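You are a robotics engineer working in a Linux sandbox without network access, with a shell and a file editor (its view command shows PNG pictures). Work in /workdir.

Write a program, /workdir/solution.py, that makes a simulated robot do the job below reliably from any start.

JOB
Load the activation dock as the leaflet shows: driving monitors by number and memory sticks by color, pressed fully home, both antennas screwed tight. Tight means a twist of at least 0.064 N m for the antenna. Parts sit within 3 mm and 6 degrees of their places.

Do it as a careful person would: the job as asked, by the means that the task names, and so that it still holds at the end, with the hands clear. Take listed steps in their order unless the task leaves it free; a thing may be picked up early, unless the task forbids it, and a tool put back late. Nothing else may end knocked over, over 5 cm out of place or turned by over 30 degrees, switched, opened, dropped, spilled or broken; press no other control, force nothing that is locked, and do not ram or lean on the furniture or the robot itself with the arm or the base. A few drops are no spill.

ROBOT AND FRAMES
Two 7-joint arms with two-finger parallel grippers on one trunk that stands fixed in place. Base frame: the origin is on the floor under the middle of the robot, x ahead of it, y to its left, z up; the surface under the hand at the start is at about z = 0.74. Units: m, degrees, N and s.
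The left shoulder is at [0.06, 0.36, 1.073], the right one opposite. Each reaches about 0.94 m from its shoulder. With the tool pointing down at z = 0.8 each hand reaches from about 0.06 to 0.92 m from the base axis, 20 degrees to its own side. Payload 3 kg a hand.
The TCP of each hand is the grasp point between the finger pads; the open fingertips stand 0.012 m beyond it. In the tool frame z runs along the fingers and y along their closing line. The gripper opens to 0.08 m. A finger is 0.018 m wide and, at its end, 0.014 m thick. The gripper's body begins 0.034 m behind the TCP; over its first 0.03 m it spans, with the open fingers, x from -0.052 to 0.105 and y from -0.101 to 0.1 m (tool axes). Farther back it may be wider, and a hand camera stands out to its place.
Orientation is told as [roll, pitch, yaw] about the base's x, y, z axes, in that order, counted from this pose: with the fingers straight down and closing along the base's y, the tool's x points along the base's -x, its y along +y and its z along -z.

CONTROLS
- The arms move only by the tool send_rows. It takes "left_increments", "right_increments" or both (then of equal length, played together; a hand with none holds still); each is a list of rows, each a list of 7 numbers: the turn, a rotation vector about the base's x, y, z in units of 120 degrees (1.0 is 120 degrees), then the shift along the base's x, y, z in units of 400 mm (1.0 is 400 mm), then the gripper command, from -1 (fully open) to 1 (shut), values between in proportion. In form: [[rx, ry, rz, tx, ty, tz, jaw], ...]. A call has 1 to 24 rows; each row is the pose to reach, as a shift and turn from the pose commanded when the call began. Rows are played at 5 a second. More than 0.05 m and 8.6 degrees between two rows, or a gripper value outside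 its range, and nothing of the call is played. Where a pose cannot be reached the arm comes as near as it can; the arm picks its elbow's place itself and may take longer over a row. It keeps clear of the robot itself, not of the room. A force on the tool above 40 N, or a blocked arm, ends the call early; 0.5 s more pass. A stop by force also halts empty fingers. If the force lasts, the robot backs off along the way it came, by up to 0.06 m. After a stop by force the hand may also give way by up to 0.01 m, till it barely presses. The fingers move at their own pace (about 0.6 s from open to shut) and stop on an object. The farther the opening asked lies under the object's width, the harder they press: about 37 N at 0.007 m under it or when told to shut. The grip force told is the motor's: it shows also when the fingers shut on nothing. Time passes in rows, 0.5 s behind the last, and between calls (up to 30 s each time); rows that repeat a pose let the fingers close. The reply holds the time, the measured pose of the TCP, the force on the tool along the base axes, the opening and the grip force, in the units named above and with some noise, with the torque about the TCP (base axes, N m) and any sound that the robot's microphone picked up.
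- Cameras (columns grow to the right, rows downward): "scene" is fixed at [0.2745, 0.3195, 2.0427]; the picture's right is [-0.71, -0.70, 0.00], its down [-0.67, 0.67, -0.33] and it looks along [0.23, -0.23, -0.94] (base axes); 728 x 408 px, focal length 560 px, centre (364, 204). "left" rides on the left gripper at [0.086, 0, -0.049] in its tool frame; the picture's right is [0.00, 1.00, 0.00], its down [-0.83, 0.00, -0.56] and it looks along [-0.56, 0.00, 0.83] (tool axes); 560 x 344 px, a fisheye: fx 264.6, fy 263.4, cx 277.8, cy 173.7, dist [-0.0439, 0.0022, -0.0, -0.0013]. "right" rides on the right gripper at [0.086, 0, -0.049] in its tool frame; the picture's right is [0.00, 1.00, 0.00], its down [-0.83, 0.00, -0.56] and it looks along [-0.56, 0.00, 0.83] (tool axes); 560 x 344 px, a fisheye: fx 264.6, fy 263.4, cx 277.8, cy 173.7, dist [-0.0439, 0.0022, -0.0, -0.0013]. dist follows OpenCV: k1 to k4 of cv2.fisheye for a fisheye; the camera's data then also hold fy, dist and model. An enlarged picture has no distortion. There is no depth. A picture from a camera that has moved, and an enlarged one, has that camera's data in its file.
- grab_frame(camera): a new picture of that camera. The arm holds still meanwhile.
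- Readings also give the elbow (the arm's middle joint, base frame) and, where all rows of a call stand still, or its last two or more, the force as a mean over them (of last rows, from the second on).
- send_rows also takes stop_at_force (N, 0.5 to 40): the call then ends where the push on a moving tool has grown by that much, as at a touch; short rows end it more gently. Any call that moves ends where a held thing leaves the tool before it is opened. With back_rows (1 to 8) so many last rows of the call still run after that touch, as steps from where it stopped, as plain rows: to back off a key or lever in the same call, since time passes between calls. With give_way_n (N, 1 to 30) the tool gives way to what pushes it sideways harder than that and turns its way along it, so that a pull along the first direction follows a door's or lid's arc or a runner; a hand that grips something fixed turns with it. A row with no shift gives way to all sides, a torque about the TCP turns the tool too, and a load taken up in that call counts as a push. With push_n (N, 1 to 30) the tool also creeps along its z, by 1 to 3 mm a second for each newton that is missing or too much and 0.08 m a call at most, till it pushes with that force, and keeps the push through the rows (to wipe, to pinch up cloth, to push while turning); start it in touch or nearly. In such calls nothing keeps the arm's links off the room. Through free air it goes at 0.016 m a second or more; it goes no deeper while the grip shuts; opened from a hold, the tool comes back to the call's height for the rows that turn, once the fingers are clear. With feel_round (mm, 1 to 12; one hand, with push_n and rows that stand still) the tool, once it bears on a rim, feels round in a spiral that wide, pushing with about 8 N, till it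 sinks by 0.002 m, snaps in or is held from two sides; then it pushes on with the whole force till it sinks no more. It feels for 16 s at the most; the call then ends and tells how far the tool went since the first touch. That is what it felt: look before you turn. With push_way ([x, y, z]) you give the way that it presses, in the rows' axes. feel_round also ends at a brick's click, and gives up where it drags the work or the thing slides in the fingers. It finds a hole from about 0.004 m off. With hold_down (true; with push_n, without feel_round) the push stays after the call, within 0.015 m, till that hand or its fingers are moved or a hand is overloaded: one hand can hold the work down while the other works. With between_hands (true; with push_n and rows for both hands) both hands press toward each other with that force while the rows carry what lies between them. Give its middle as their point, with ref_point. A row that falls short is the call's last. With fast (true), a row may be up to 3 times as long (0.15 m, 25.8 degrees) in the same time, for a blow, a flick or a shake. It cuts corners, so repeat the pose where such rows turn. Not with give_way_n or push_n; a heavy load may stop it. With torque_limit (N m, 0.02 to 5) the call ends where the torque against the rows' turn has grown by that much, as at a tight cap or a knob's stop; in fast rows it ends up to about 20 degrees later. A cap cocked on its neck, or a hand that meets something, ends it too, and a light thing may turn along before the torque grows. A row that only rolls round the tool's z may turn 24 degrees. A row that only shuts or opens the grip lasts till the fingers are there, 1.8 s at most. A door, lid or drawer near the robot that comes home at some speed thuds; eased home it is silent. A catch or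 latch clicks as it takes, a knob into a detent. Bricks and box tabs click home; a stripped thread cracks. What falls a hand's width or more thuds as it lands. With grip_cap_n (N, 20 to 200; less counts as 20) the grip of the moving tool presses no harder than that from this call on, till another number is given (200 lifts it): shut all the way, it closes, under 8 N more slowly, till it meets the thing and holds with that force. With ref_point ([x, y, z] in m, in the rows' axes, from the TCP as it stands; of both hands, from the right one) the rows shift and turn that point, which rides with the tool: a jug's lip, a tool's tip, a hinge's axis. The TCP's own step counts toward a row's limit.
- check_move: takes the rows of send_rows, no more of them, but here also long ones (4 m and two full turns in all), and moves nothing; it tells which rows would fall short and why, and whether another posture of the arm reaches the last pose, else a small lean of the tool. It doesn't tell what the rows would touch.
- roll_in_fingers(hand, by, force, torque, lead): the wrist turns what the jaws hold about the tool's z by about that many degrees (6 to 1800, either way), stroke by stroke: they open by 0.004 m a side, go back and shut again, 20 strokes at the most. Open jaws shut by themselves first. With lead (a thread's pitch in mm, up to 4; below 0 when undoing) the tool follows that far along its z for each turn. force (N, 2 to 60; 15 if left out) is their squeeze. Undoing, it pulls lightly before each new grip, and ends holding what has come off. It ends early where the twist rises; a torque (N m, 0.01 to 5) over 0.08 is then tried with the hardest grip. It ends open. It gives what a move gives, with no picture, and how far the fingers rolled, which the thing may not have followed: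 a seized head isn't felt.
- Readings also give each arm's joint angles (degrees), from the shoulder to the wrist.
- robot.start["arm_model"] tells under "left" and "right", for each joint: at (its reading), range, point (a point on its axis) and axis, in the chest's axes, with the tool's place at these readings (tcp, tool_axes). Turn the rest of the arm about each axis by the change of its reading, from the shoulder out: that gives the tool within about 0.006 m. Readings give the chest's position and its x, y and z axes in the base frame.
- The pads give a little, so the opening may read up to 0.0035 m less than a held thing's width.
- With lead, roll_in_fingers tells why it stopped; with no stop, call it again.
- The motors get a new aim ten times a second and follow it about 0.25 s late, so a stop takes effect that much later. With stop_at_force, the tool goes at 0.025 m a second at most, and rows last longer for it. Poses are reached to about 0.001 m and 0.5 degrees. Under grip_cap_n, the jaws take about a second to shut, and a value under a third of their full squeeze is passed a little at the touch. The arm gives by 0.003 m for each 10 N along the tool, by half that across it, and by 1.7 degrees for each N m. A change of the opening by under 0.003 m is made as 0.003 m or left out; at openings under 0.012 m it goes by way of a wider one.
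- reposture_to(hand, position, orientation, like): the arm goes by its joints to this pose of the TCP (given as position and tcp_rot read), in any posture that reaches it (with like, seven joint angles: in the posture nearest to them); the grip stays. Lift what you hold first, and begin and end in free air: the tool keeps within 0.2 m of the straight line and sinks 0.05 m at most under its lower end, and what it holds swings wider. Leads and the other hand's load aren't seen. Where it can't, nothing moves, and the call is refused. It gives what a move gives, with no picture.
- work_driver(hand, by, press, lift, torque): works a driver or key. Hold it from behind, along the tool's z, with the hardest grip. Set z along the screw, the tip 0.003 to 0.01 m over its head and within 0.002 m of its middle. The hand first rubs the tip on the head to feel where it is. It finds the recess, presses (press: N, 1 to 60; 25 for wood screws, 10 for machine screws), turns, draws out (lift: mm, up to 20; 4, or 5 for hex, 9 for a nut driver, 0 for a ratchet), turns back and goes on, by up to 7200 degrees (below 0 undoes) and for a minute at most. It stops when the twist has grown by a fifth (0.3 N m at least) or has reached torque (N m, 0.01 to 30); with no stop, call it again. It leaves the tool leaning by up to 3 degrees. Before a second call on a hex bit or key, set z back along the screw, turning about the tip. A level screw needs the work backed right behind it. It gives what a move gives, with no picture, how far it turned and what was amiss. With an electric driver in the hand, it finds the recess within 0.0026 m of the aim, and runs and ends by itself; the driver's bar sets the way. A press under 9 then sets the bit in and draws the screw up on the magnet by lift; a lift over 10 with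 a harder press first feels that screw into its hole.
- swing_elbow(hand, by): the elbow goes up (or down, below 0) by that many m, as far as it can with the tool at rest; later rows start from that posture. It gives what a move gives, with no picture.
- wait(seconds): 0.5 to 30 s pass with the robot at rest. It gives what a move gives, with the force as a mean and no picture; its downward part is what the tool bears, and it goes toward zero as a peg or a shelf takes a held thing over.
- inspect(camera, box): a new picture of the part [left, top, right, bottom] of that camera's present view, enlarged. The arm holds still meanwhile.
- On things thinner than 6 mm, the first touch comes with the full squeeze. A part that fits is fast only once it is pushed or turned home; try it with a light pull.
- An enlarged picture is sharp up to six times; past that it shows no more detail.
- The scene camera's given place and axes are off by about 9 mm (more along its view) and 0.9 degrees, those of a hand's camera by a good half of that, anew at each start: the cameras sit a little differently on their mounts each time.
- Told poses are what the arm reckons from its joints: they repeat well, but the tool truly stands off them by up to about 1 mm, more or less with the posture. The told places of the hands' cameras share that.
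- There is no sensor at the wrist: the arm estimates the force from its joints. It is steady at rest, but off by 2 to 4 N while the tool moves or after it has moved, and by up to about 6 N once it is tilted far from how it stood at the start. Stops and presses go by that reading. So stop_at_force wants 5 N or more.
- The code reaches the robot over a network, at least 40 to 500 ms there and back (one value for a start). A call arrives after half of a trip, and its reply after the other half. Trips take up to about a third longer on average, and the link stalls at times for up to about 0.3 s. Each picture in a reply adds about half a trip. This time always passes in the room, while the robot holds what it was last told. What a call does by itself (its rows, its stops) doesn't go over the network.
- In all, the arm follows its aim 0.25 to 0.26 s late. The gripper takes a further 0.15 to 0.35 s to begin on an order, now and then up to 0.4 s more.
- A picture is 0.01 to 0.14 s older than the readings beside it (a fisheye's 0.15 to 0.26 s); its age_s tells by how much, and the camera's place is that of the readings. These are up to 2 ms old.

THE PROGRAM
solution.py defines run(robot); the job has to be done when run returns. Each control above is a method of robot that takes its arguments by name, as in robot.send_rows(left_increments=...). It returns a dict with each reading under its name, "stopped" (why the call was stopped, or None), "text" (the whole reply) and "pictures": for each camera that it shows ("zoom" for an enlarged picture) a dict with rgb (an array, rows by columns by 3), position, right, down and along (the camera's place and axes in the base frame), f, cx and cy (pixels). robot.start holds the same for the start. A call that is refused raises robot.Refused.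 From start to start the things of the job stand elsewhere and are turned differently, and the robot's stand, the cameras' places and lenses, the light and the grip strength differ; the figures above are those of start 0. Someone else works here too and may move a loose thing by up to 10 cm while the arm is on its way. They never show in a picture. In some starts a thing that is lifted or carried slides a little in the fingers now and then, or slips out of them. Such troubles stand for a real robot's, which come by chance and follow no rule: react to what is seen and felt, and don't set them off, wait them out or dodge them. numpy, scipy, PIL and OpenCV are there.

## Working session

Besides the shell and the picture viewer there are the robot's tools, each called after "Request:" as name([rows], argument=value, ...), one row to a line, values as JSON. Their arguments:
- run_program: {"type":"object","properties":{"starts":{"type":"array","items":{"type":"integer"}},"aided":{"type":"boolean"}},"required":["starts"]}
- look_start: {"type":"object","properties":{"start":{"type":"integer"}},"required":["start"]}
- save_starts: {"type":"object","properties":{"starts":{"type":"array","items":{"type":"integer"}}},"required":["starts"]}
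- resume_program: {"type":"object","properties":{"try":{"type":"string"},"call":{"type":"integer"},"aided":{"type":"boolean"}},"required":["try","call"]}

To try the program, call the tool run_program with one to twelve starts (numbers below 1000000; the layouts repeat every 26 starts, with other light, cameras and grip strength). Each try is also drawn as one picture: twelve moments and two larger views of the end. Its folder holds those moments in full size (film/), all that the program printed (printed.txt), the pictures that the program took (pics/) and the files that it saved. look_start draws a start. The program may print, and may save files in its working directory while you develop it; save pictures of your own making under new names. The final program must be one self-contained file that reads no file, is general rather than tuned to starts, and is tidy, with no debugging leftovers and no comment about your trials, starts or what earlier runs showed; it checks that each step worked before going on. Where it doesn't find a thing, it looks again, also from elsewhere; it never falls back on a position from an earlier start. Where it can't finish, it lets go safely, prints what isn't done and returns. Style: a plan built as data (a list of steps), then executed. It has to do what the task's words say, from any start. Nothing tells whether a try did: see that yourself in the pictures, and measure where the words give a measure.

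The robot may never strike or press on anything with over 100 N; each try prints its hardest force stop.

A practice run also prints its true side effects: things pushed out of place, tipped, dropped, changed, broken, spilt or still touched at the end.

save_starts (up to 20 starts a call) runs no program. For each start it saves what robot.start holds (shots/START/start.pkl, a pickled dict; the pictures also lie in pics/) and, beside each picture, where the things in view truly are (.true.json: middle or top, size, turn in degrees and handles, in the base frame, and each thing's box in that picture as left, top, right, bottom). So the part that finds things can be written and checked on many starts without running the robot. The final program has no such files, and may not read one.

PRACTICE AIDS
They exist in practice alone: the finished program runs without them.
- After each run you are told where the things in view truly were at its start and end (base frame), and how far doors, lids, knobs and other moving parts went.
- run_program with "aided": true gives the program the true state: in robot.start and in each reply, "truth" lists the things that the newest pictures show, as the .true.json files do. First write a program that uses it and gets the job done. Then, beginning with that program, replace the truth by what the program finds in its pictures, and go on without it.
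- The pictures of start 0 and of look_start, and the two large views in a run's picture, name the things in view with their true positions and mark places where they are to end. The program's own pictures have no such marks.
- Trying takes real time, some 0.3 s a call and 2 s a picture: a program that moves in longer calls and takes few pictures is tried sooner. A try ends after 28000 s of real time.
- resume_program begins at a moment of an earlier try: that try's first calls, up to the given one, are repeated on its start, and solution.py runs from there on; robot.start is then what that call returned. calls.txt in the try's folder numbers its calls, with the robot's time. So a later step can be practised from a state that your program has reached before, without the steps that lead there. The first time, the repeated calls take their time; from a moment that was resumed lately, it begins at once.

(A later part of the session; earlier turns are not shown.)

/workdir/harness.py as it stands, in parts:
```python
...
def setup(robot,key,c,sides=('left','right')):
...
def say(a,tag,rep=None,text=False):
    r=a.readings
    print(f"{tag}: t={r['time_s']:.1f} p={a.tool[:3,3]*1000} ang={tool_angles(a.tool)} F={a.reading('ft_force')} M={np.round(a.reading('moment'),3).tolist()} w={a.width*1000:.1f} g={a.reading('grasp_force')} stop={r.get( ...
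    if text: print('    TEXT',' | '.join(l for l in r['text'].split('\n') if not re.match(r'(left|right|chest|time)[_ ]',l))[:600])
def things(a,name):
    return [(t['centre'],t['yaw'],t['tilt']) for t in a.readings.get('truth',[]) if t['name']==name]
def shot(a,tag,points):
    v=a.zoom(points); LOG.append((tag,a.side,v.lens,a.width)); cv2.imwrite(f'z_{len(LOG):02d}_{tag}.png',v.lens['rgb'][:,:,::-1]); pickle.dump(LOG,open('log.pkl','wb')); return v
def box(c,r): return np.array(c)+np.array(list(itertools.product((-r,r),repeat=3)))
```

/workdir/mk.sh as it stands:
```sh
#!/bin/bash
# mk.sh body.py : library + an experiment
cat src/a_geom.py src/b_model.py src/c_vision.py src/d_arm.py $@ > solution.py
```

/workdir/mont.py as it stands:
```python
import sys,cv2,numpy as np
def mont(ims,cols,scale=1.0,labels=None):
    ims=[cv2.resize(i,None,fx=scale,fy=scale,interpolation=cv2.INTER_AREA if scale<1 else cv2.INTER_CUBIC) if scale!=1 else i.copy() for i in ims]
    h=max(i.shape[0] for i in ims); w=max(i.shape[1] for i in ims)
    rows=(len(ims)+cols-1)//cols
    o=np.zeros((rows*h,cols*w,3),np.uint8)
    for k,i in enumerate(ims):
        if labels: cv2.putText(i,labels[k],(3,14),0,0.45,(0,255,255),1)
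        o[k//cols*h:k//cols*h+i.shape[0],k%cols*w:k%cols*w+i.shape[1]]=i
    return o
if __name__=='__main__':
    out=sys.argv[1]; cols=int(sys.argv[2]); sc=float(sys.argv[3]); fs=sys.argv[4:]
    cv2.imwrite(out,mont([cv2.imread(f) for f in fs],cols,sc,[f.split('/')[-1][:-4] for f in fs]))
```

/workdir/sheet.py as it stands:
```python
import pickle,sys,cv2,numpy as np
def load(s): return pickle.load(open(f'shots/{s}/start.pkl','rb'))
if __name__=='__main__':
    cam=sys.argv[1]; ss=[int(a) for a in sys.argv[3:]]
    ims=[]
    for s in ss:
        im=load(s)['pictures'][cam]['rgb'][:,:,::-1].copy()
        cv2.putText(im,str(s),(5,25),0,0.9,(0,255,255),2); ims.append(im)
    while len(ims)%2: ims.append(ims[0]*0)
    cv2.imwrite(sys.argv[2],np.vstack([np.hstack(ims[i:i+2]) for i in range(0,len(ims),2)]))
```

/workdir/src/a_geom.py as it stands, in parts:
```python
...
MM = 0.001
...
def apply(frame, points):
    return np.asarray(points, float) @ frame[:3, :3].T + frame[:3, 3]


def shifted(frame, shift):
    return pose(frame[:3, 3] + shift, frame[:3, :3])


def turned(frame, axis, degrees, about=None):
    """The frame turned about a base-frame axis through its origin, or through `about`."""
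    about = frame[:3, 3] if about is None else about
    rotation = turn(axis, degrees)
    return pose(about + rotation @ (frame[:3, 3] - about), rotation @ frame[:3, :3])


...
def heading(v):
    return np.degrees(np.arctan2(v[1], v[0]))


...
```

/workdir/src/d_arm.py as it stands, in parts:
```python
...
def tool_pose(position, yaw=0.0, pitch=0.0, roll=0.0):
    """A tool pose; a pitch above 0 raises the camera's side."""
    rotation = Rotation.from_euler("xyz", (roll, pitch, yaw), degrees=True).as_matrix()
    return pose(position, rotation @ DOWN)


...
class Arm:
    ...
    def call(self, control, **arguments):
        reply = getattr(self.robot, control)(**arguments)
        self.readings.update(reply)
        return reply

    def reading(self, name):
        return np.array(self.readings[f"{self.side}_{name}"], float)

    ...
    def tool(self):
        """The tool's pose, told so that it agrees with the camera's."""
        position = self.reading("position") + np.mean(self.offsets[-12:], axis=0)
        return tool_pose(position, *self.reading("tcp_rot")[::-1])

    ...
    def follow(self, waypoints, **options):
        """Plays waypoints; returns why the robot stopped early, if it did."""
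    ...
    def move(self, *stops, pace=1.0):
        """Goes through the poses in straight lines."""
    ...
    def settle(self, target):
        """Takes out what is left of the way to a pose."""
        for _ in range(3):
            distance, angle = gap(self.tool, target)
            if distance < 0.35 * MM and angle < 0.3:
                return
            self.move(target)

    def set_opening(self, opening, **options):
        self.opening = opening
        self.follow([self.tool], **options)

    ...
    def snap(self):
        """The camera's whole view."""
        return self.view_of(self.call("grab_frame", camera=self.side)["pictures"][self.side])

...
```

View /workdir/v/m.png

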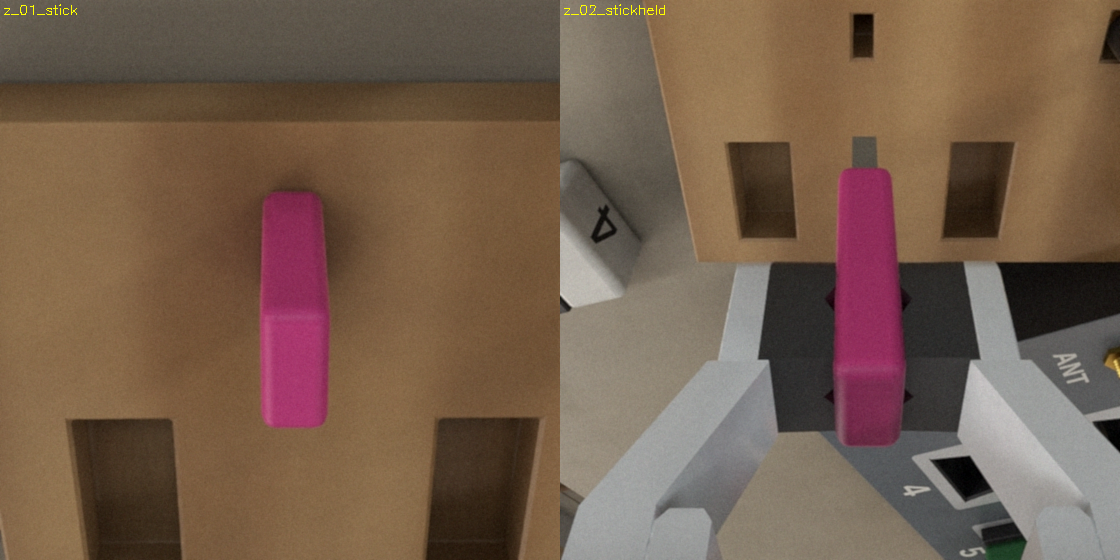

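```bash
cd /workdir && cat > body.py <<'EOF'
def antenna(a,D,dy):
    k=np.array([0.711,0.335,0.778]); a.opening=0.035
    T=tool_pose((*k[:2],0.790),-26)
    a.move(shifted(T,0.08*Z)); shot(a,'ant',box(k,0.03))
    a.move(T); a.settle(T); a.set_opening(0.0); say(a,'shut',text=True)
    a.move(shifted(T,0.06*Z)); say(a,'lift',text=True)
    shot(a,'antheld',box(a.tool[:3,3]-0.017*Z,0.028))
    s=apply(D,np.array([-128,44,0])*MM)
    P=tool_pose(s+Z*(0.043),0)
    a.move(shifted(P,0.035*Z),shifted(P,0.022*Z)); a.settle(shifted(P,0.022*Z)); say(a,'hover'); print('seat',P[:3,3]*1000)
    shot(a,'hover',box(s+0.015*Z,0.02))
    a.follow([shifted(P,z*MM*Z) for z in (18,14,10,6,2,-2)],stop_at_force=5); say(a,'down',text=True)
    shot(a,'on',box(s+0.015*Z,0.02))
    for k in range(3):
        a.call('roll_in_fingers',hand='left',by=720,force=15,torque=0.075,lead=0.7); say(a,'roll',text=True); a.opening=a.width
        shot(a,'rolled',box(s+0.015*Z,0.02)); print(things(a,'antenna'))
    a.set_opening(0.03); a.move(shifted(a.tool,0.08*Z))
def stick(a,D,dy):
    k=np.array([0.648,0.366,0.773]); a.opening=0.03
    T=tool_pose((*k[:2],0.790),-116)
    a.move(shifted(T,0.11*Z)); 
    a.move(T); a.settle(T); a.set_opening(0.0); say(a,'shut',text=True)
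    a.move(shifted(T,0.06*Z)); say(a,'lift',text=True)
    s=apply(D,np.array([128,-33,0])*MM)
    P=tool_pose(s+Z*(0.042-0.012),dy)
    a.move(tool_pose((0.55,0.3,0.86),dy),shifted(P,0.055*Z),shifted(P,0.018*Z)); a.settle(shifted(P,0.018*Z)); say(a,'hover'); print('seat',P[:3,3]*1000)
    shot(a,'hover',box(s+0.01*Z,0.025))
    a.follow([shifted(P,z*MM*Z) for z in (14,10,6,2,-2)],stop_at_force=6); say(a,'down',text=True)
    a.follow([a.tool]*6,push_n=10,feel_round=3); say(a,f'feel',text=True)
    for n in (15,20,30):
        a.follow([a.tool]*6,push_n=n); say(a,f'push{n}',text=True)
    shot(a,'in',box(s+0.01*Z,0.025))
    a.set_opening(0.03); say(a,'open',text=True)
    a.move(shifted(P,0.08*Z)); shot(a,'after',box(s+0.01*Z,0.025)); print(things(a,'memory stick'))
def tips(a,D,dy):
    a.opening=0.03
    for pitch in (0,30,-30,45):
        T=tool_pose((0.49,0.1,0.762),0,pitch)
        a.move(tool_pose((0.49,0.1,0.9),0,pitch),T); a.follow([shifted(T,-z*MM*Z) for z in (3,6,9,12,15,18)],stop_at_force=5); say(a,f'tip{pitch}'); a.call('wait',seconds=0.5); say(a,' w')
        a.move(shifted(T,0.05*Z))
def run(robot):
    A,st=setup(robot,5,(0.622,0.096),('left',))
    a=A['left']; D=a.dock; dy=heading(D[:3,0])
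    for f in (antenna,stick,tips):
        try: f(a,D,dy)
        except Trouble as e: print('TROUBLE',e); a.move(shifted(a.tool,0.05*Z))
EOF
./mk.sh harness.py body.py
```

```text
(no output)
```

Request:
resume_program(try="011_start5", call=36, aided=true)

```text
start 5: the program ran to its end; ended at 266 s after 60 calls; force stops 1, the hardest at 40 N; side effects: none; picture: runs/012_start5/film.png
truly, at the start (base frame, m): driving monitor middle [0.484, -0.14, 0.752], turned 87.0 degrees; driving monitor middle [0.714, 0.273, 0.768], turned 64.0 degrees; driving monitor middle [0.75, -0.094, 0.752], turned -85.0 degrees; driving monitor middle [0.516, 0.336, 0.752], turned 83.0 degrees; driving monitor middle [0.655, 0.301, 0.768], turned -116.0 degrees; driving monitor middle [0.638, -0.094, 0.768], turned -86.0 degrees; memory stick middle [0.607, -0.152, 0.773], turned -86.0 degrees; memory stick middle [0.648, 0.366, 0.773], turned -116.0 degrees; antenna middle [0.677, -0.147, 0.778], turned -86.0 degrees; antenna middle [0.711, 0.335, 0.778], turned -116.0 degrees; display sign middle [0.51, -0.395, 0.76], turned -96.0 degrees; plug-in holder middle [0.639, -0.116, 0.75], turned -86.0 degrees; umbrella canopy middle [0.66, -0.38, 0.768], turned -90.0 degrees; plug-in holder middle [0.665, 0.321, 0.75], turned -116.0 degrees; foot ring middle [0.47, -0.535, 0.745], turned -90.0 degrees
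truly, at the end (base frame, m): driving monitor middle [0.484, -0.14, 0.752], turned 87.0 degrees; driving monitor middle [0.714, 0.273, 0.768], turned 64.0 degrees; driving monitor middle [0.75, -0.094, 0.752], turned -85.0 degrees; driving monitor middle [0.516, 0.336, 0.752], turned 83.0 degrees; driving monitor middle [0.6, 0.095, 0.782], turned -90.0 degrees; driving monitor middle [0.638, -0.094, 0.768], turned -86.0 degrees; memory stick middle [0.607, -0.152, 0.773], turned -86.0 degrees; memory stick middle [0.6, -0.033, 0.787], turned -89.0 degrees; antenna middle [0.677, -0.147, 0.778], turned -86.0 degrees; antenna middle [0.676, 0.223, 0.807], turned 59.0 degrees; plug-in holder middle [0.639, -0.116, 0.75], turned -86.0 degrees; foot ring middle [0.47, -0.535, 0.745], turned -90.0 degrees; display sign middle [0.51, -0.395, 0.76], turned -96.0 degrees; plug-in holder middle [0.665, 0.321, 0.75], turned -116.0 degrees; display base middle [0.62, -0.595, 0.759], turned -90.0 degrees; umbrella canopy middle [0.66, -0.38, 0.768], turned -90.0 degrees
3 1.4] M=[0.22, 0.18, -0.14] w=9.0 g=41.5 stop=stopped in row 6 (left hand): it sank and bears again, or is held from two sides; the commanded pose is now the measured one
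    TEXT the left tool went since the first touch: [-0.0014, -0.0003, -0.002] | stopped in row 6 (left hand): it sank and bears again, or is held from two sides; the commanded pose is now the measured one
push15: t=230.5 p=[600.02 -33.79 808.91] ang=[-89.1   0.2   0.7] F=[-2.7  3.2 14.8] M=[0.33, 0.32, -0.13] w=9.0 g=41.0 stop=None
    TEXT 
push20: t=232.4 p=[600.42 -33.79 804.21] ang=[-89.1   0.2   0.8] F=[-4.   4.4 15.2] M=[0.29, 0.17, -0.04] w=9.0 g=40.7 stop=None
    TEXT heard: snap
push30: t=234.3 p=[600.92 -33.79 803.71] ang=[-89.1   0.    0.9] F=[-9.4  9.1 29.1] M=[0.28, 0.26, -0.04] w=9.0 g=41.2 stop=None
    TEXT 
open: t=236.8 p=[600.82 -33.79 803.7 ] ang=[-89.1   0.    0.8] F=[-0.8  0.1  0.7] M=[0.15, -0.04, -0.03] w=29.9 g=0.0 stop=None
    TEXT 
   (short) [ -0.86   0.31 -15.64   3.49   1.75   2.05]
[([0.607, -0.152, 0.773], -86.0, 0), ([0.6, -0.033, 0.787], -89.0, 1)]
tip0: t=244.4 p=[490.44  99.51 752.49] ang=[-0.2  0.1  0. ] F=[ 0.2 -0.8  0.5] M=[0.25, 0.09, 0.06] w=29.9 g=0.0 stop=stopped in row 5 (left hand): the force on the tool changed by as much as was asked; the commanded pose now lies on the row's line, as far along as the tool got
 w: t=245.7 p=[490.54  99.61 752.39] ang=[-0.1  0.1  0. ] F=[ 0.3 -0.9  0.4] M=[0.24, 0.1, 0.07] w=29.9 g=0.1 stop=None
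tip30: t=250.5 p=[490.44  99.71 756.09] ang=[ 0.2 29.7 -0.3] F=[-1.1  0.2  0.2] M=[0.1, -0.02, -0.12] w=29.9 g=0.1 stop=stopped in row 4 (left hand): the force on the tool changed by as much as was asked; the commanded pose now lies on the row's line, as far along as the tool got
 w: t=251.8 p=[490.44  99.71 756.09] ang=[ 0.2 29.8 -0.3] F=[-0.8  0.2  0.2] M=[0.13, -0.01, -0.13] w=29.9 g=0.1 stop=None
tip-30: t=258.5 p=[489.54 100.01 755.49] ang=[ -0.2 -30.1   0. ] F=[ 1.9 -0.9  2.7] M=[0.28, 0.46, -0.01] w=29.9 g=0.3 stop=stopped in row 4 (left hand): the force on the tool changed by as much as was asked; the commanded pose now lies on the row's line, as far along as the tool got
 w: t=259.8 p=[489.54  99.91 755.49] ang=[ -0.2 -30.1  -0.1] F=[ 2.1 -1.2  2.1] M=[0.26, 0.45, -0.01] w=29.9 g=0.1 stop=None
TROUBLE the left arm fell short by 15 mm and 0 degrees (stopped in row 13 (left hand): the force on the tool passed its limit at 40 N (the readings are from after the stop); the commanded pose is now the measured one)
```

```bash
cd /workdir && cd runs/012_start5; head -28 printed.txt | cut -c1-420; python ../../mont.py ../../v/m.png 4 0.7 z_*.png
```

```text
shut: t=64.3 p=[710.97 334.62 790.54] ang=[-25.9   0.2   0. ] F=[0.9 0.3 0. ] M=[0.21, 0.11, -0.04] w=11.7 g=41.3 stop=None
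    TEXT 
lift: t=65.5 p=[710.77 335.52 849.64] ang=[-26.3  -0.1   0.1] F=[ 1.  -1.1  0.3] M=[0.37, 0.07, -0.13] w=11.7 g=40.8 stop=None
    TEXT 
hover: t=70.3 p=[677.01 223.82 838.64] ang=[ 0.   0.  -0.1] F=[ 0.4 -1.1  0.5] M=[0.24, 0.1, -0.1] w=11.7 g=40.9 stop=None
seat [677.76 223.28 817.06]
down: t=72.4 p=[678.1  223.69 826.96] ang=[ 0.  -0.1  0.4] F=[ 1.2 -1.2  1.7] M=[0.32, 0.19, 0.02] w=11.7 g=41.1 stop=stopped in row 5 (left hand): the force on the tool changed by as much as was asked; the commanded pose now lies on the row's line, as far along as the tool got
    TEXT stopped in row 5 (left hand): the force on the tool changed by as much as was asked; the commanded pose now lies on the row's line, as far along as the tool got
roll: t=118.4 p=[676.53 223.67 825.05] ang=[-179.9    0.3   -0.7] F=[-0.2 -0.9  0.9] M=[0.26, 0.0, -0.15] w=20.9 g=0.0 stop=None
    TEXT fingers rolled: 720.0 | strokes: 5
[([0.677, -0.147, 0.778], -86.0, 0), ([0.676, 0.223, 0.81], -89.0, 0)]
roll: t=173.5 p=[676.43 223.57 823.51] ang=[-179.8    0.6   -0.2] F=[1.2 0.1 1.4] M=[0.09, 0.15, -0.14] w=20.7 g=0.1 stop=None
    TEXT fingers rolled: 720.0 | strokes: 5
[([0.677, -0.147, 0.778], -86.0, 0), ([0.676, 0.223, 0.808], -88.0, 0)]
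roll: t=199.6 p=[676.53 223.58 823.21] ang=[-162.4    0.5    0.1] F=[-0.4 -0.3  1.1] M=[0.22, 0.09, -0.02] w=20.1 g=0.0 stop=the twist at the wrist rose to the torque asked for
    TEXT fingers rolled: 198.0 | strokes: 3 | stopped: the twist at the wrist rose to the torque asked for
[([0.677, -0.147, 0.778], -86.0, 0), ([0.676, 0.223, 0.807], 59.0, 0)]
shut: t=209.5 p=[648.33 365.58 790.  ] ang=[-115.9   -0.2   -0.3] F=[ 0.3 -1.   0.3] M=[0.22, 0.03, -0.18] w=9.0 g=41.0 stop=None
    TEXT 
lift: t=210.6 p=[648.03 365.98 850.3 ] ang=[-115.9   -0.1    0.1] F=[ 1.4 -0.4  0.6] M=[0.24, 0.1, -0.11] w=9.0 g=40.7 stop=None
    TEXT 
hover: t=216.9 p=[600.53 -32.52 821.9 ] ang=[-89.8   0.2   0.5] F=[-0.2 -1.1  0.8] M=[0.21, 0.15, -0.06] w=9.0 g=40.8 stop=None
seat [600.68 -32.7  804.05]
down: t=218.9 p=[600.82 -33.19 811.51] ang=[-90.3  -0.3  -0.1] F=[ 0.8 -1.4 -1.5] M=[0.09, 0.12, -0.09] w=9.0 g=41.0 stop=stopped in row 5 (left hand): the force on the tool changed by as much as was asked; the commanded pose now lies on the row's line, as far along as the tool got
    TEXT stopped in row 5 (left hand): the force on the tool changed by as much as was asked; the commanded pose now lies on the row's line, as far along as the tool got
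feel: t=228.6 p=[599.42 -33.59 809.01] ang=[-89.1   0.2   0.7] F=[1.  0.3 1.4] M=[0.22, 0.18, -0.14] w=9.0 g=41.5 stop=stopped in row 6 (left hand): it sank and bears again, or is held from two sides; the commanded pose is now the measured one
    TEXT the left tool went since the first touch: [-0.0014, -0.0003, -0.002] | stopped in row 6 (left hand): it sank and bears again, or is held from two sides; the commanded pose is now the measured one
push15: t=230.5 p=[600.02 -33.79 808.91] ang=[-89.1   0.2   0.7] F=[-2.7  3.2 14.8] M=[0.33, 0.32, -0.13] w=9.0 g=41.0 stop=None
```

View /workdir/v/m.png

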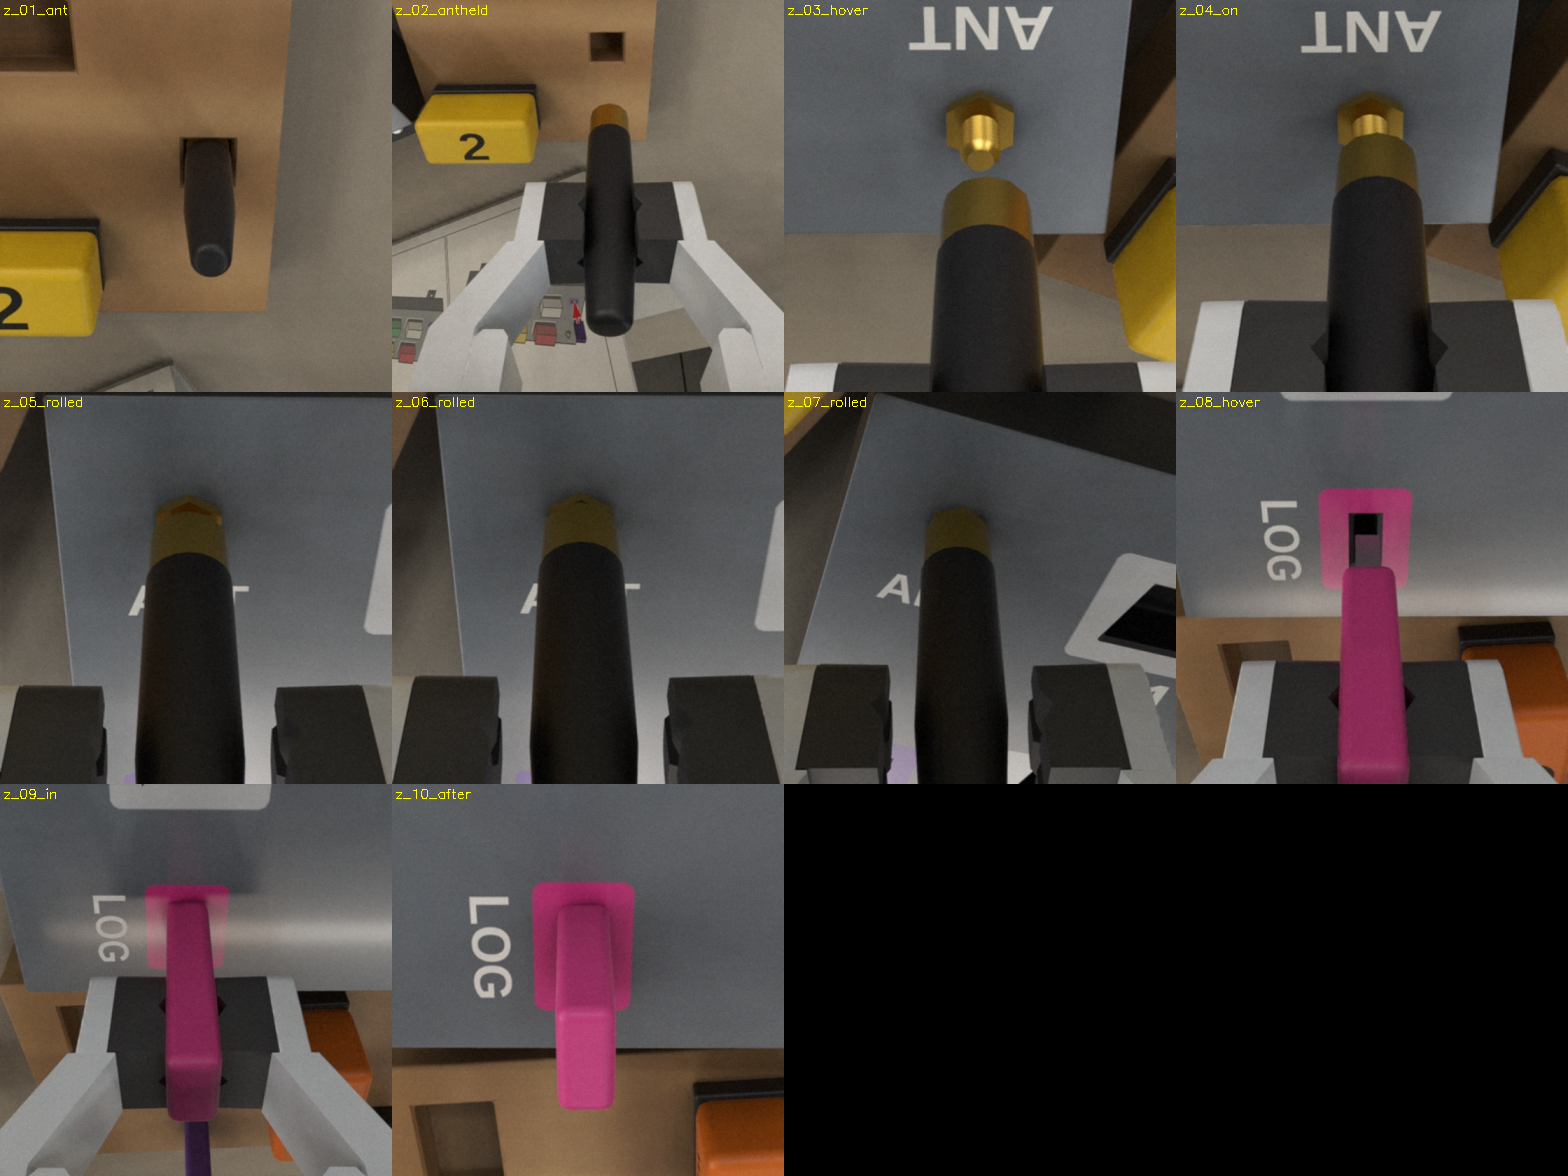

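```bash
cd /workdir && grep -n roll runs/012_start5/calls.txt; cat > body.py <<'EOF'
def run(robot):
    A,st=setup(robot,5,(0.622,0.096),('left',))
    a=A['left']; D=a.dock; dy=heading(D[:3,0]); s=apply(D,np.array([-128,44,0])*MM)
    for tq,f in ((0.075,15),(0.075,15),(0.1,15),(0.13,15),(0.16,15),(0.2,15),(0.3,15),(0.45,15)):
        a.call('roll_in_fingers',hand='left',by=90,force=f,torque=tq,lead=0.7); say(a,f'roll {tq}',text=True); a.opening=a.width
        a.snap(); print(things(a,'antenna')[-1])
EOF
./mk.sh harness.py body.py
```

```text
53:53 118.4 s roll_in_fingers
55:55 173.5 s roll_in_fingers
57:57 199.6 s roll_in_fingers
```

Request:
resume_program(try="012_start5", call=57, aided=true)

```text
start 5: the program ran to its end; ended at 328 s after 16 calls; force stops 0; side effects: none; picture: runs/013_start5/film.png
truly, at the start (base frame, m): driving monitor middle [0.484, -0.14, 0.752], turned 87.0 degrees; driving monitor middle [0.714, 0.273, 0.768], turned 64.0 degrees; driving monitor middle [0.75, -0.094, 0.752], turned -85.0 degrees; driving monitor middle [0.516, 0.336, 0.752], turned 83.0 degrees; driving monitor middle [0.655, 0.301, 0.768], turned -116.0 degrees; driving monitor middle [0.638, -0.094, 0.768], turned -86.0 degrees; memory stick middle [0.607, -0.152, 0.773], turned -86.0 degrees; memory stick middle [0.648, 0.366, 0.773], turned -116.0 degrees; antenna middle [0.677, -0.147, 0.778], turned -86.0 degrees; antenna middle [0.711, 0.335, 0.778], turned -116.0 degrees; display sign middle [0.51, -0.395, 0.76], turned -96.0 degrees; plug-in holder middle [0.639, -0.116, 0.75], turned -86.0 degrees; umbrella canopy middle [0.66, -0.38, 0.768], turned -90.0 degrees; plug-in holder middle [0.665, 0.321, 0.75], turned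 -116.0 degrees; foot ring middle [0.47, -0.535, 0.745], turned -90.0 degrees
truly, at the end (base frame, m): driving monitor middle [0.484, -0.14, 0.752], turned 87.0 degrees; driving monitor middle [0.714, 0.273, 0.768], turned 64.0 degrees; driving monitor middle [0.75, -0.094, 0.752], turned -85.0 degrees; driving monitor middle [0.516, 0.336, 0.752], turned 83.0 degrees; driving monitor middle [0.6, 0.095, 0.782], turned -90.0 degrees; driving monitor middle [0.638, -0.094, 0.768], turned -86.0 degrees; memory stick middle [0.607, -0.152, 0.773], turned -86.0 degrees; memory stick middle [0.647, 0.366, 0.773], turned -116.0 degrees; antenna middle [0.677, -0.147, 0.778], turned -86.0 degrees; antenna middle [0.676, 0.223, 0.807], turned 44.0 degrees; plug-in holder middle [0.665, 0.321, 0.75], turned -116.0 degrees; leaflet middle [0.895, 0.077, 0.873], turned -87.0 degrees; foot ring middle [0.47, -0.535, 0.745], turned -90.0 degrees; display sign middle [0.51, -0.395, 0.76], turned -96.0 degrees; display base middle [0.62, -0.595, 0.759], turned -90.0 degrees; plug-in holder middle [0.639, -0.116, 0.75], turned -86.0 degrees
roll 0.075: t=211.6 p=[676.36 223.35 823.07] ang=[-169.2    0.6   -0. ] F=[ 1.4 -0.2  0.7] M=[-0.01, 0.24, -0.16] w=21.1 g=0.0 stop=the twist at the wrist rose to the torque asked for
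    TEXT fingers rolled: 3.0 | strokes: 2 | stopped: the twist at the wrist rose to the torque asked for
([0.676, 0.223, 0.807], 55.0, 0)
roll 0.075: t=223.9 p=[676.17 223.25 823.06] ang=[-172.8    0.5   -0.1] F=[ 1.5 -0.1  1.3] M=[0.11, 0.37, -0.14] w=21.1 g=0.1 stop=the twist at the wrist rose to the torque asked for
    TEXT fingers rolled: 2.0 | strokes: 2 | stopped: the twist at the wrist rose to the torque asked for
([0.676, 0.223, 0.807], 52.0, 0)
roll 0.1: t=236.3 p=[675.67 223.67 823.17] ang=[177.2   0.6  -0.1] F=[-0.1 -1.2  0.8] M=[0.15, 0.06, -0.03] w=20.7 g=0.1 stop=the twist at the wrist rose to the torque asked for
    TEXT fingers rolled: 2.0 | strokes: 2 | stopped: the twist at the wrist rose to the torque asked for
([0.676, 0.223, 0.807], 47.0, 0)
roll 0.13: t=253.5 p=[676.27 224.08 824.07] ang=[147.3   0.6  -0.5] F=[ 2.8 -1.7 -0.3] M=[0.29, 0.31, -0.05] w=20.1 g=0.0 stop=None
    TEXT fingers rolled: 90.0 | strokes: 2
([0.676, 0.223, 0.807], 47.0, 0)
roll 0.16: t=276.1 p=[676.86 223.46 824.84] ang=[176.9   1.1  -0.3] F=[ 0.7 -0.6 -0.2] M=[0.17, 0.19, -0.09] w=21.1 g=0.0 stop=None
    TEXT fingers rolled: 90.0 | strokes: 2
([0.676, 0.223, 0.807], 47.0, 0)
roll 0.2: t=291.9 p=[676.75 223.87 825.33] ang=[147.3   1.1  -0.7] F=[ 0.8 -1.8  0.9] M=[0.24, 0.02, -0.12] w=20.1 g=0.1 stop=None
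    TEXT fingers rolled: 90.0 | strokes: 2
([0.676, 0.223, 0.807], 45.0, 0)
roll 0.3: t=313.0 p=[676.75 223.47 825.82] ang=[177.2   1.3  -0.1] F=[-0.3 -1.   0.4] M=[0.26, 0.06, -0.12] w=20.1 g=0.1 stop=None
    TEXT fingers rolled: 90.0 | strokes: 2
([0.676, 0.223, 0.807], 45.0, 0)
roll 0.45: t=327.3 p=[675.56 223.98 826.41] ang=[147.3   1.1  -0.6] F=[ 1.3 -1.7  1.3] M=[0.34, 0.26, -0.16] w=20.1 g=0.0 stop=None
    TEXT fingers rolled: 90.0 | strokes: 2
([0.676, 0.223, 0.807], 44.0, 0)
```

```bash
cd /workdir; cat runs/013_start5/printed.txt | cut -c1-330
```

```text
roll 0.075: t=211.6 p=[676.36 223.35 823.07] ang=[-169.2    0.6   -0. ] F=[ 1.4 -0.2  0.7] M=[-0.01, 0.24, -0.16] w=21.1 g=0.0 stop=the twist at the wrist rose to the torque asked for
    TEXT fingers rolled: 3.0 | strokes: 2 | stopped: the twist at the wrist rose to the torque asked for
([0.676, 0.223, 0.807], 55.0, 0)
roll 0.075: t=223.9 p=[676.17 223.25 823.06] ang=[-172.8    0.5   -0.1] F=[ 1.5 -0.1  1.3] M=[0.11, 0.37, -0.14] w=21.1 g=0.1 stop=the twist at the wrist rose to the torque asked for
    TEXT fingers rolled: 2.0 | strokes: 2 | stopped: the twist at the wrist rose to the torque asked for
([0.676, 0.223, 0.807], 52.0, 0)
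roll 0.1: t=236.3 p=[675.67 223.67 823.17] ang=[177.2   0.6  -0.1] F=[-0.1 -1.2  0.8] M=[0.15, 0.06, -0.03] w=20.7 g=0.1 stop=the twist at the wrist rose to the torque asked for
    TEXT fingers rolled: 2.0 | strokes: 2 | stopped: the twist at the wrist rose to the torque asked for
([0.676, 0.223, 0.807], 47.0, 0)
roll 0.13: t=253.5 p=[676.27 224.08 824.07] ang=[147.3   0.6  -0.5] F=[ 2.8 -1.7 -0.3] M=[0.29, 0.31, -0.05] w=20.1 g=0.0 stop=None
    TEXT fingers rolled: 90.0 | strokes: 2
([0.676, 0.223, 0.807], 47.0, 0)
roll 0.16: t=276.1 p=[676.86 223.46 824.84] ang=[176.9   1.1  -0.3] F=[ 0.7 -0.6 -0.2] M=[0.17, 0.19, -0.09] w=21.1 g=0.0 stop=None
    TEXT fingers rolled: 90.0 | strokes: 2
([0.676, 0.223, 0.807], 47.0, 0)
roll 0.2: t=291.9 p=[676.75 223.87 825.33] ang=[147.3   1.1  -0.7] F=[ 0.8 -1.8  0.9] M=[0.24, 0.02, -0.12] w=20.1 g=0.1 stop=None
    TEXT fingers rolled: 90.0 | strokes: 2
([0.676, 0.223, 0.807], 45.0, 0)
roll 0.3: t=313.0 p=[676.75 223.47 825.82] ang=[177.2   1.3  -0.1] F=[-0.3 -1.   0.4] M=[0.26, 0.06, -0.12] w=20.1 g=0.1 stop=None
    TEXT fingers rolled: 90.0 | strokes: 2
([0.676, 0.223, 0.807], 45.0, 0)
roll 0.45: t=327.3 p=[675.56 223.98 826.41] ang=[147.3   1.1  -0.6] F=[ 1.3 -1.7  1.3] M=[0.34, 0.26, -0.16] w=20.1 g=0.0 stop=None
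    TEXT fingers rolled: 90.0 | strokes: 2
([0.676, 0.223, 0.807], 44.0, 0)
```

```bash
cd /workdir && cat > body.py <<'EOF'
def run(robot):
    A,st=setup(robot,5,(0.622,0.096),('left',))
    a=A['left']; D=a.dock; dy=heading(D[:3,0]); s=apply(D,np.array([-128,44,0])*MM)
    print(a.readings['text'][-400:])
    a.opening=0.026
    a.move(shifted(a.tool,0.05*Z))
    c=np.array([*s[:2],0.820]); 
    P=lambda yaw:tool_pose(c,yaw+180-180,-28)
    a.move(shifted(P(40),0.05*Z),P(40)); 
    for k in range(7):
        a.settle(P(40)); a.set_opening(0.0); say(a,'shut')
        T=a.tool
        r=a.follow([turned(T,Z,-8*i) for i in range(1,11)],**({'torque_limit':0.1} if k<5 else {})); say(a,'turn',text=True)
        a.set_opening(0.024); say(a,'open'); a.snap(); print(things(a,'antenna')[-1])
        a.move(P(40))
    a.move(shifted(P(40),0.05*Z),tool_pose(c+0.05*Z,60),tool_pose(c,60)); a.settle(tool_pose(c,60))
    for k in range(2):
        a.set_opening(0.0); say(a,'shut'); T=a.tool
        r=a.follow([turned(T,Z,-8*i) for i in range(1,8)],**({'torque_limit':0.1} if k<1 else {})); say(a,'turn',text=True)
        a.set_opening(0.024); say(a,'open'); a.snap(); print(things(a,'antenna')[-1])
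EOF
./mk.sh harness.py body.py
```

```text
(no output)
```

Request:
resume_program(try="012_start5", call=55, aided=true)

```text
start 5: the program ran to its end; ended at 264 s after 65 calls; force stops 0; side effects: none; picture: runs/014_start5/film.png
truly, at the start (base frame, m): driving monitor middle [0.484, -0.14, 0.752], turned 87.0 degrees; driving monitor middle [0.714, 0.273, 0.768], turned 64.0 degrees; driving monitor middle [0.75, -0.094, 0.752], turned -85.0 degrees; driving monitor middle [0.516, 0.336, 0.752], turned 83.0 degrees; driving monitor middle [0.655, 0.301, 0.768], turned -116.0 degrees; driving monitor middle [0.638, -0.094, 0.768], turned -86.0 degrees; memory stick middle [0.607, -0.152, 0.773], turned -86.0 degrees; memory stick middle [0.648, 0.366, 0.773], turned -116.0 degrees; antenna middle [0.677, -0.147, 0.778], turned -86.0 degrees; antenna middle [0.711, 0.335, 0.778], turned -116.0 degrees; display sign middle [0.51, -0.395, 0.76], turned -96.0 degrees; plug-in holder middle [0.639, -0.116, 0.75], turned -86.0 degrees; umbrella canopy middle [0.66, -0.38, 0.768], turned -90.0 degrees; plug-in holder middle [0.665, 0.321, 0.75], turned -116.0 degrees; foot ring middle [0.47, -0.535, 0.745], turned -90.0 degrees
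truly, at the end (base frame, m): driving monitor middle [0.484, -0.14, 0.752], turned 87.0 degrees; driving monitor middle [0.714, 0.273, 0.768], turned 64.0 degrees; driving monitor middle [0.75, -0.094, 0.752], turned -85.0 degrees; driving monitor middle [0.516, 0.336, 0.752], turned 83.0 degrees; driving monitor middle [0.6, 0.095, 0.782], turned -90.0 degrees; driving monitor middle [0.638, -0.094, 0.768], turned -86.0 degrees; memory stick middle [0.607, -0.152, 0.773], turned -86.0 degrees; memory stick middle [0.647, 0.366, 0.773], turned -116.0 degrees; antenna middle [0.677, -0.147, 0.778], turned -86.0 degrees; antenna middle [0.676, 0.223, 0.807], turned 40.0 degrees; plug-in holder middle [0.665, 0.321, 0.75], turned -116.0 degrees; leaflet middle [0.895, 0.077, 0.873], turned -87.0 degrees; foot ring middle [0.47, -0.535, 0.745], turned -90.0 degrees; display sign middle [0.51, -0.395, 0.76], turned -96.0 degrees; display base middle [0.62, -0.595, 0.759], turned -90.0 degrees; plug-in holder middle [0.639, -0.116, 0.75], turned -86.0 degrees
 819.76] ang=[ 40.  -27.9   0.2] F=[0.4 1.3 2.1] M=[0.05, 0.39, -0.09] w=11.7 g=41.1 stop=None
turn: t=224.3 p=[677.25 224.09 819.86] ang=[ 31.8 -28.1   0.1] F=[ 0.6 -0.5  1.8] M=[0.05, 0.37, -0.17] w=11.9 g=41.3 stop=stopped in row 2 (left hand): the torque grew by the amount asked; the commanded pose is now the measured one
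    TEXT stopped in row 2 (left hand): the torque grew by the amount asked; the commanded pose is now the measured one
open: t=225.6 p=[677.35 224.09 819.86] ang=[ 31.8 -28.    0.1] F=[ 1.4 -1.7  1.8] M=[0.02, 0.32, -0.06] w=24.0 g=0.1 stop=None
([0.676, 0.223, 0.807], 42.0, 0)
shut: t=230.9 p=[677.07 223.58 820.25] ang=[ 40.1 -28.4   0.1] F=[-2.   0.8  1.7] M=[0.24, 0.13, -0.09] w=11.6 g=40.9 stop=None
turn: t=233.8 p=[677.97 222.38 821.45] ang=[-40.  -28.3   0.2] F=[ 1.1 -0.5  2.6] M=[0.2, 0.2, -0.18] w=11.9 g=41.2 stop=None
    TEXT 
open: t=235.1 p=[677.67 222.68 820.45] ang=[-40.1 -28.3   0.2] F=[ 0.1 -0.3  0.9] M=[0.28, 0.06, -0.07] w=24.0 g=0.1 stop=None
([0.676, 0.223, 0.807], 40.0, 0)
shut: t=242.4 p=[677.07 223.78 819.85] ang=[ 39.9 -27.7   0.3] F=[-0.6  0.9  1.4] M=[0.07, 0.28, -0.05] w=11.7 g=40.8 stop=None
turn: t=245.2 p=[677.77 222.58 820.95] ang=[-39.9 -28.1   0.2] F=[ 1.5 -3.4  1.1] M=[0.31, 0.16, -0.08] w=11.9 g=41.0 stop=None
    TEXT 
open: t=246.5 p=[677.47 223.08 819.75] ang=[-40.1 -27.9   0. ] F=[-0.1  0.7  0.2] M=[0.13, 0.14, -0.18] w=24.0 g=0.0 stop=None
([0.676, 0.223, 0.807], 40.0, 0)
shut: t=256.3 p=[676.78 223.25 820.24] ang=[59.8  0.2 -0.1] F=[-2.5 -1.7  1.2] M=[0.44, 0.27, -0.05] w=11.6 g=41.1 stop=None
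turn: t=257.3 p=[676.58 223.05 820.24] ang=[58.9  0.3  0. ] F=[-0.2  0.   0.7] M=[0.2, 0.16, -0.09] w=11.6 g=40.7 stop=stopped in row 2 (left hand): the torque grew by the amount asked; the commanded pose is now the measured one
    TEXT stopped in row 2 (left hand): the torque grew by the amount asked; the commanded pose is now the measured one
open: t=258.6 p=[676.58 222.95 820.24] ang=[58.9  0.3  0. ] F=[ 0.6 -0.4  0.6] M=[0.22, 0.15, -0.06] w=23.5 g=0.0 stop=None
([0.676, 0.223, 0.807], 43.0, 0)
shut: t=260.3 p=[676.49 223.1  820.21] ang=[59.   0.3  0. ] F=[ 0.5 -0.3  0.7] M=[0.22, 0.14, 0.01] w=11.6 g=41.0 stop=None
turn: t=262.4 p=[676.69 223.3  820.21] ang=[3.1 0.2 0. ] F=[ 1.3 -0.8  1.2] M=[0.19, 0.14, -0.03] w=11.6 g=41.0 stop=None
    TEXT 
open: t=263.6 p=[676.69 223.3  820.21] ang=[ 3.2  0.2 -0. ] F=[ 1.3 -0.9  0.8] M=[0.22, 0.14, -0.11] w=23.5 g=0.1 stop=None
([0.676, 0.223, 0.807], 40.0, 0)
```

```bash
cd /workdir; cat runs/014_start5/printed.txt | cut -c1-260 | grep -v "TEXT $" | head -32
```

```text
0.0, 0.0]
right_ft_force: [1.4, 0.6, -1.0]
right_mean force: [1.5, 0.64, -0.98]
right_moment: [-0.21, 0.18, 0.05]
right_width: 0.0801
right_grasp_force: 0.0
right_joint angles: [-7.4, -25.2, -13.5, 151.9, -7.2, 52.9, -15.4]
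right_elbow: [-0.0039, -0.3709, 1.3931]
chest position: [-0.0001, -0.0, 1.0729]
chest axes: [[1.0, 0.0, 0.0], [0.0, 1.0, 0.0], [0.0, 0.0, 1.0]]
fingers rolled: 720.0
strokes: 5
shut: t=186.9 p=[677.36 224.15 820.17] ang=[ 39.9 -28.4   0.2] F=[0.  0.4 2. ] M=[0.08, 0.27, -0.09] w=11.6 g=41.3 stop=None
turn: t=189.6 p=[677.66 222.75 820.17] ang=[-40.1 -28.2   0.1] F=[-0.5  0.6  2.9] M=[0.2, 0.35, -0.2] w=11.6 g=41.0 stop=None
open: t=190.9 p=[677.66 223.65 820.27] ang=[-40.  -28.2   0.1] F=[ 0.6 -0.3  3.2] M=[0.25, 0.18, -0.21] w=23.6 g=0.1 stop=None
([0.676, 0.223, 0.808], -169.0, 0)
shut: t=198.2 p=[677.78 224.14 819.87] ang=[ 39.7 -28.1   0.8] F=[-0.2  0.9  3.1] M=[0.22, 0.19, 0.06] w=11.9 g=40.2 stop=None
turn: t=200.9 p=[677.48 222.54 819.87] ang=[-40.3 -28.2   0.1] F=[-1.  -1.4  1.2] M=[0.33, 0.08, -0.28] w=11.9 g=41.1 stop=None
open: t=202.3 p=[677.78 223.34 819.87] ang=[-40.2 -28.2   0.1] F=[ 0.4 -1.5  1.4] M=[0.38, 0.11, -0.19] w=24.0 g=0.1 stop=None
([0.676, 0.223, 0.807], 110.0, 0)
shut: t=206.6 p=[677.65 224.04 819.88] ang=[ 39.8 -28.1   0.4] F=[0.  0.5 1.9] M=[0.29, 0.24, 0.02] w=11.9 g=41.2 stop=None
turn: t=209.7 p=[677.75 222.54 820.18] ang=[-39.8 -27.9   0.1] F=[ 0.5 -0.8  2.8] M=[0.32, 0.21, -0.13] w=11.9 g=41.1 stop=stopped in row 10 (left hand): the torque grew by the amount asked; the commanded pose is now the measured one
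    TEXT stopped in row 10 (left hand): the torque grew by the amount asked; the commanded pose is now the measured one
open: t=211.0 p=[677.75 222.54 820.28] ang=[-39.8 -27.9   0.1] F=[ 1.1 -1.1  2.9] M=[0.3, 0.18, -0.11] w=24.0 g=0.1 stop=None
([0.676, 0.223, 0.807], 40.0, 0)
shut: t=218.1 p=[677.13 223.53 820.08] ang=[ 40.  -27.9   0. ] F=[-2.1  1.9  1.1] M=[0.05, 0.26, -0.07] w=11.6 g=41.0 stop=None
turn: t=219.1 p=[676.83 223.43 820.08] ang=[ 39.  -28.    0.2] F=[0.9 0.5 2.1] M=[0.2, 0.3, -0.13] w=11.9 g=40.7 stop=stopped in row 2 (left hand): the torque grew by the amount asked; the commanded pose is now the measured one
    TEXT stopped in row 2 (left hand): the torque grew by the amount asked; the commanded pose is now the measured one
open: t=220.4 p=[676.93 223.33 820.08] ang=[ 39.  -27.9   0.2] F=[ 1.2 -1.2  1.9] M=[0.16, 0.3, -0.04] w=24.0 g=0.0 stop=None
([0.676, 0.223, 0.807], 43.0, 0)
shut: t=223.0 p=[677.25 224.19 819.76] ang=[ 40.  -27.9   0.2] F=[0.4 1.3 2.1] M=[0.05, 0.39, -0.09] w=11.7 g=41.1 stop=None
turn: t=224.3 p=[677.25 224.09 819.86] ang=[ 31.8 -28.1   0.1] F=[ 0.6 -0.5  1.8] M=[0.05, 0.37, -0.17] w=11.9 g=41.3 stop=stopped in row 2 (left hand): the torque grew by the amount asked; the commanded pose is now the measured one
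```

```bash
cd /workdir && python - <<'EOF'
from sheet import load
d=load(5); m=d['arm_model']['left']
print(m.keys() if isinstance(m,dict) else type(m))
for k,v in m.items():
    if isinstance(v,list) and isinstance(v[0],dict):
        for j in v: print(j)
    else: print(k,v)
EOF
cat > body.py <<'EOF'
def stick(a,D,dy):
    k=np.array([0.648,0.366,0.773]); a.opening=0.04
    T=tool_pose((*k[:2],0.790),-26)
    a.move(shifted(T,0.07*Z)); shot(a,'side',box(k,0.025))
    a.move(T); a.settle(T); a.set_opening(0.0); say(a,'shut',text=True)
    a.move(shifted(T,0.03*Z)); say(a,'lift',text=True); shot(a,'held',box(a.tool[:3,3]-0.017*Z,0.025))
    s=apply(D,np.array([-128,-33,0])*MM)
    P=tool_pose(s+Z*(0.042-0.012),dy-90)
    a.move(shifted(T,0.07*Z),shifted(P,0.055*Z),shifted(P,0.018*Z)); a.settle(shifted(P,0.018*Z)); say(a,'hover'); print('seat',P[:3,3]*1000)
    shot(a,'hover',box(s+0.02*Z,0.03))
    a.follow([shifted(P,z*MM*Z) for z in (14,10,6,2,-2)],stop_at_force=6); say(a,'down',text=True)
    a.follow([a.tool]*8,push_n=28); say(a,f'push',text=True)
    a.set_opening(0.03); say(a,'open',text=True)
    a.move(shifted(P,0.06*Z)); shot(a,'after',box(s+0.02*Z,0.025)); print(things(a,'memory stick'))
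    Q=tool_pose(s+Z*0.09,0); a.move(Q);  shot(a,'other',box(s+0.02*Z,0.025))
def profile(a,D,dy):
    a.opening=0.0
    wall=apply(D,np.array([50,-72,0])*MM); print('wall',wall*1000)
    for yaw,far in ((-90,0.034),(0,0.02)):
        a.move(shifted(a.tool,0.03*Z),tool_pose(wall+(-far,0,0.09),yaw))
        for z in ((9,3,-3,-9,-15,-20) if yaw else (9,-3,-15)):
            T=tool_pose(wall+(-far,0,z*MM),yaw); a.move(T)
            a.follow([shifted(T,x*MM*X) for x in range(2,26 if yaw else 16,2)],stop_at_force=5); 
            print(yaw,'level z_tool %.1f'%((a.tool[2,3]-wall[2])/MM),'thick %.1f'%((wall[0]-a.tool[0,3])/MM),a.reading('ft_force'),a.width,bool(a.readings['stopped']))
            a.move(T)
        a.move(tool_pose(wall+(-far,0,0.06),yaw))
def run(robot):
    A,st=setup(robot,5,(0.622,0.096),('left',))
    a=A['left']; D=a.dock; dy=heading(D[:3,0])
    for f in (stick,profile):
        try: f(a,D,dy)
        except Trouble as e: print('TROUBLE',e); a.move(shifted(a.tool,0.05*Z))
EOF
./mk.sh harness.py body.py
```

```text
dict_keys(['at', 'range', 'point', 'axis', 'slides', 'tcp', 'tool_axes'])
at [5.67, -9.98, 5.78, 129.79, 1.15, 60.16, 10.78]
range [[-164.0, 164.0], [-99.0, 99.0], [-164.0, 164.0], [6.0, 174.0], [-164.0, 164.0], [-33.0, 179.0], [-209.0, 119.0]]
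point [[0.06, 0.36, 0.0], [0.06, 0.36, 0.0], [0.0055, 0.3654, 0.3112], [0.0851, 0.3492, 0.3254], [0.4523, 0.2775, 0.2059], [0.4523, 0.2775, 0.2059], [0.5387, 0.261, 0.0989]]
axis [[0.0, 0.0, -1.0], [0.0987, 0.9951, 0.0], [0.1725, -0.0171, -0.9849], [0.197, 0.9803, 0.0175], [-0.852, 0.1623, 0.4977], [0.1872, 0.9823, 0.0], [0.0001, -0.0001, 1.0]]
slides [False, False, False, False, False, False, False]
tcp [0.5387, 0.261, -0.0011]
tool_axes [[-1.0, 0.0001, 0.0001], [0.0001, 1.0, 0.0001], [-0.0001, 0.0001, -1.0]]
```

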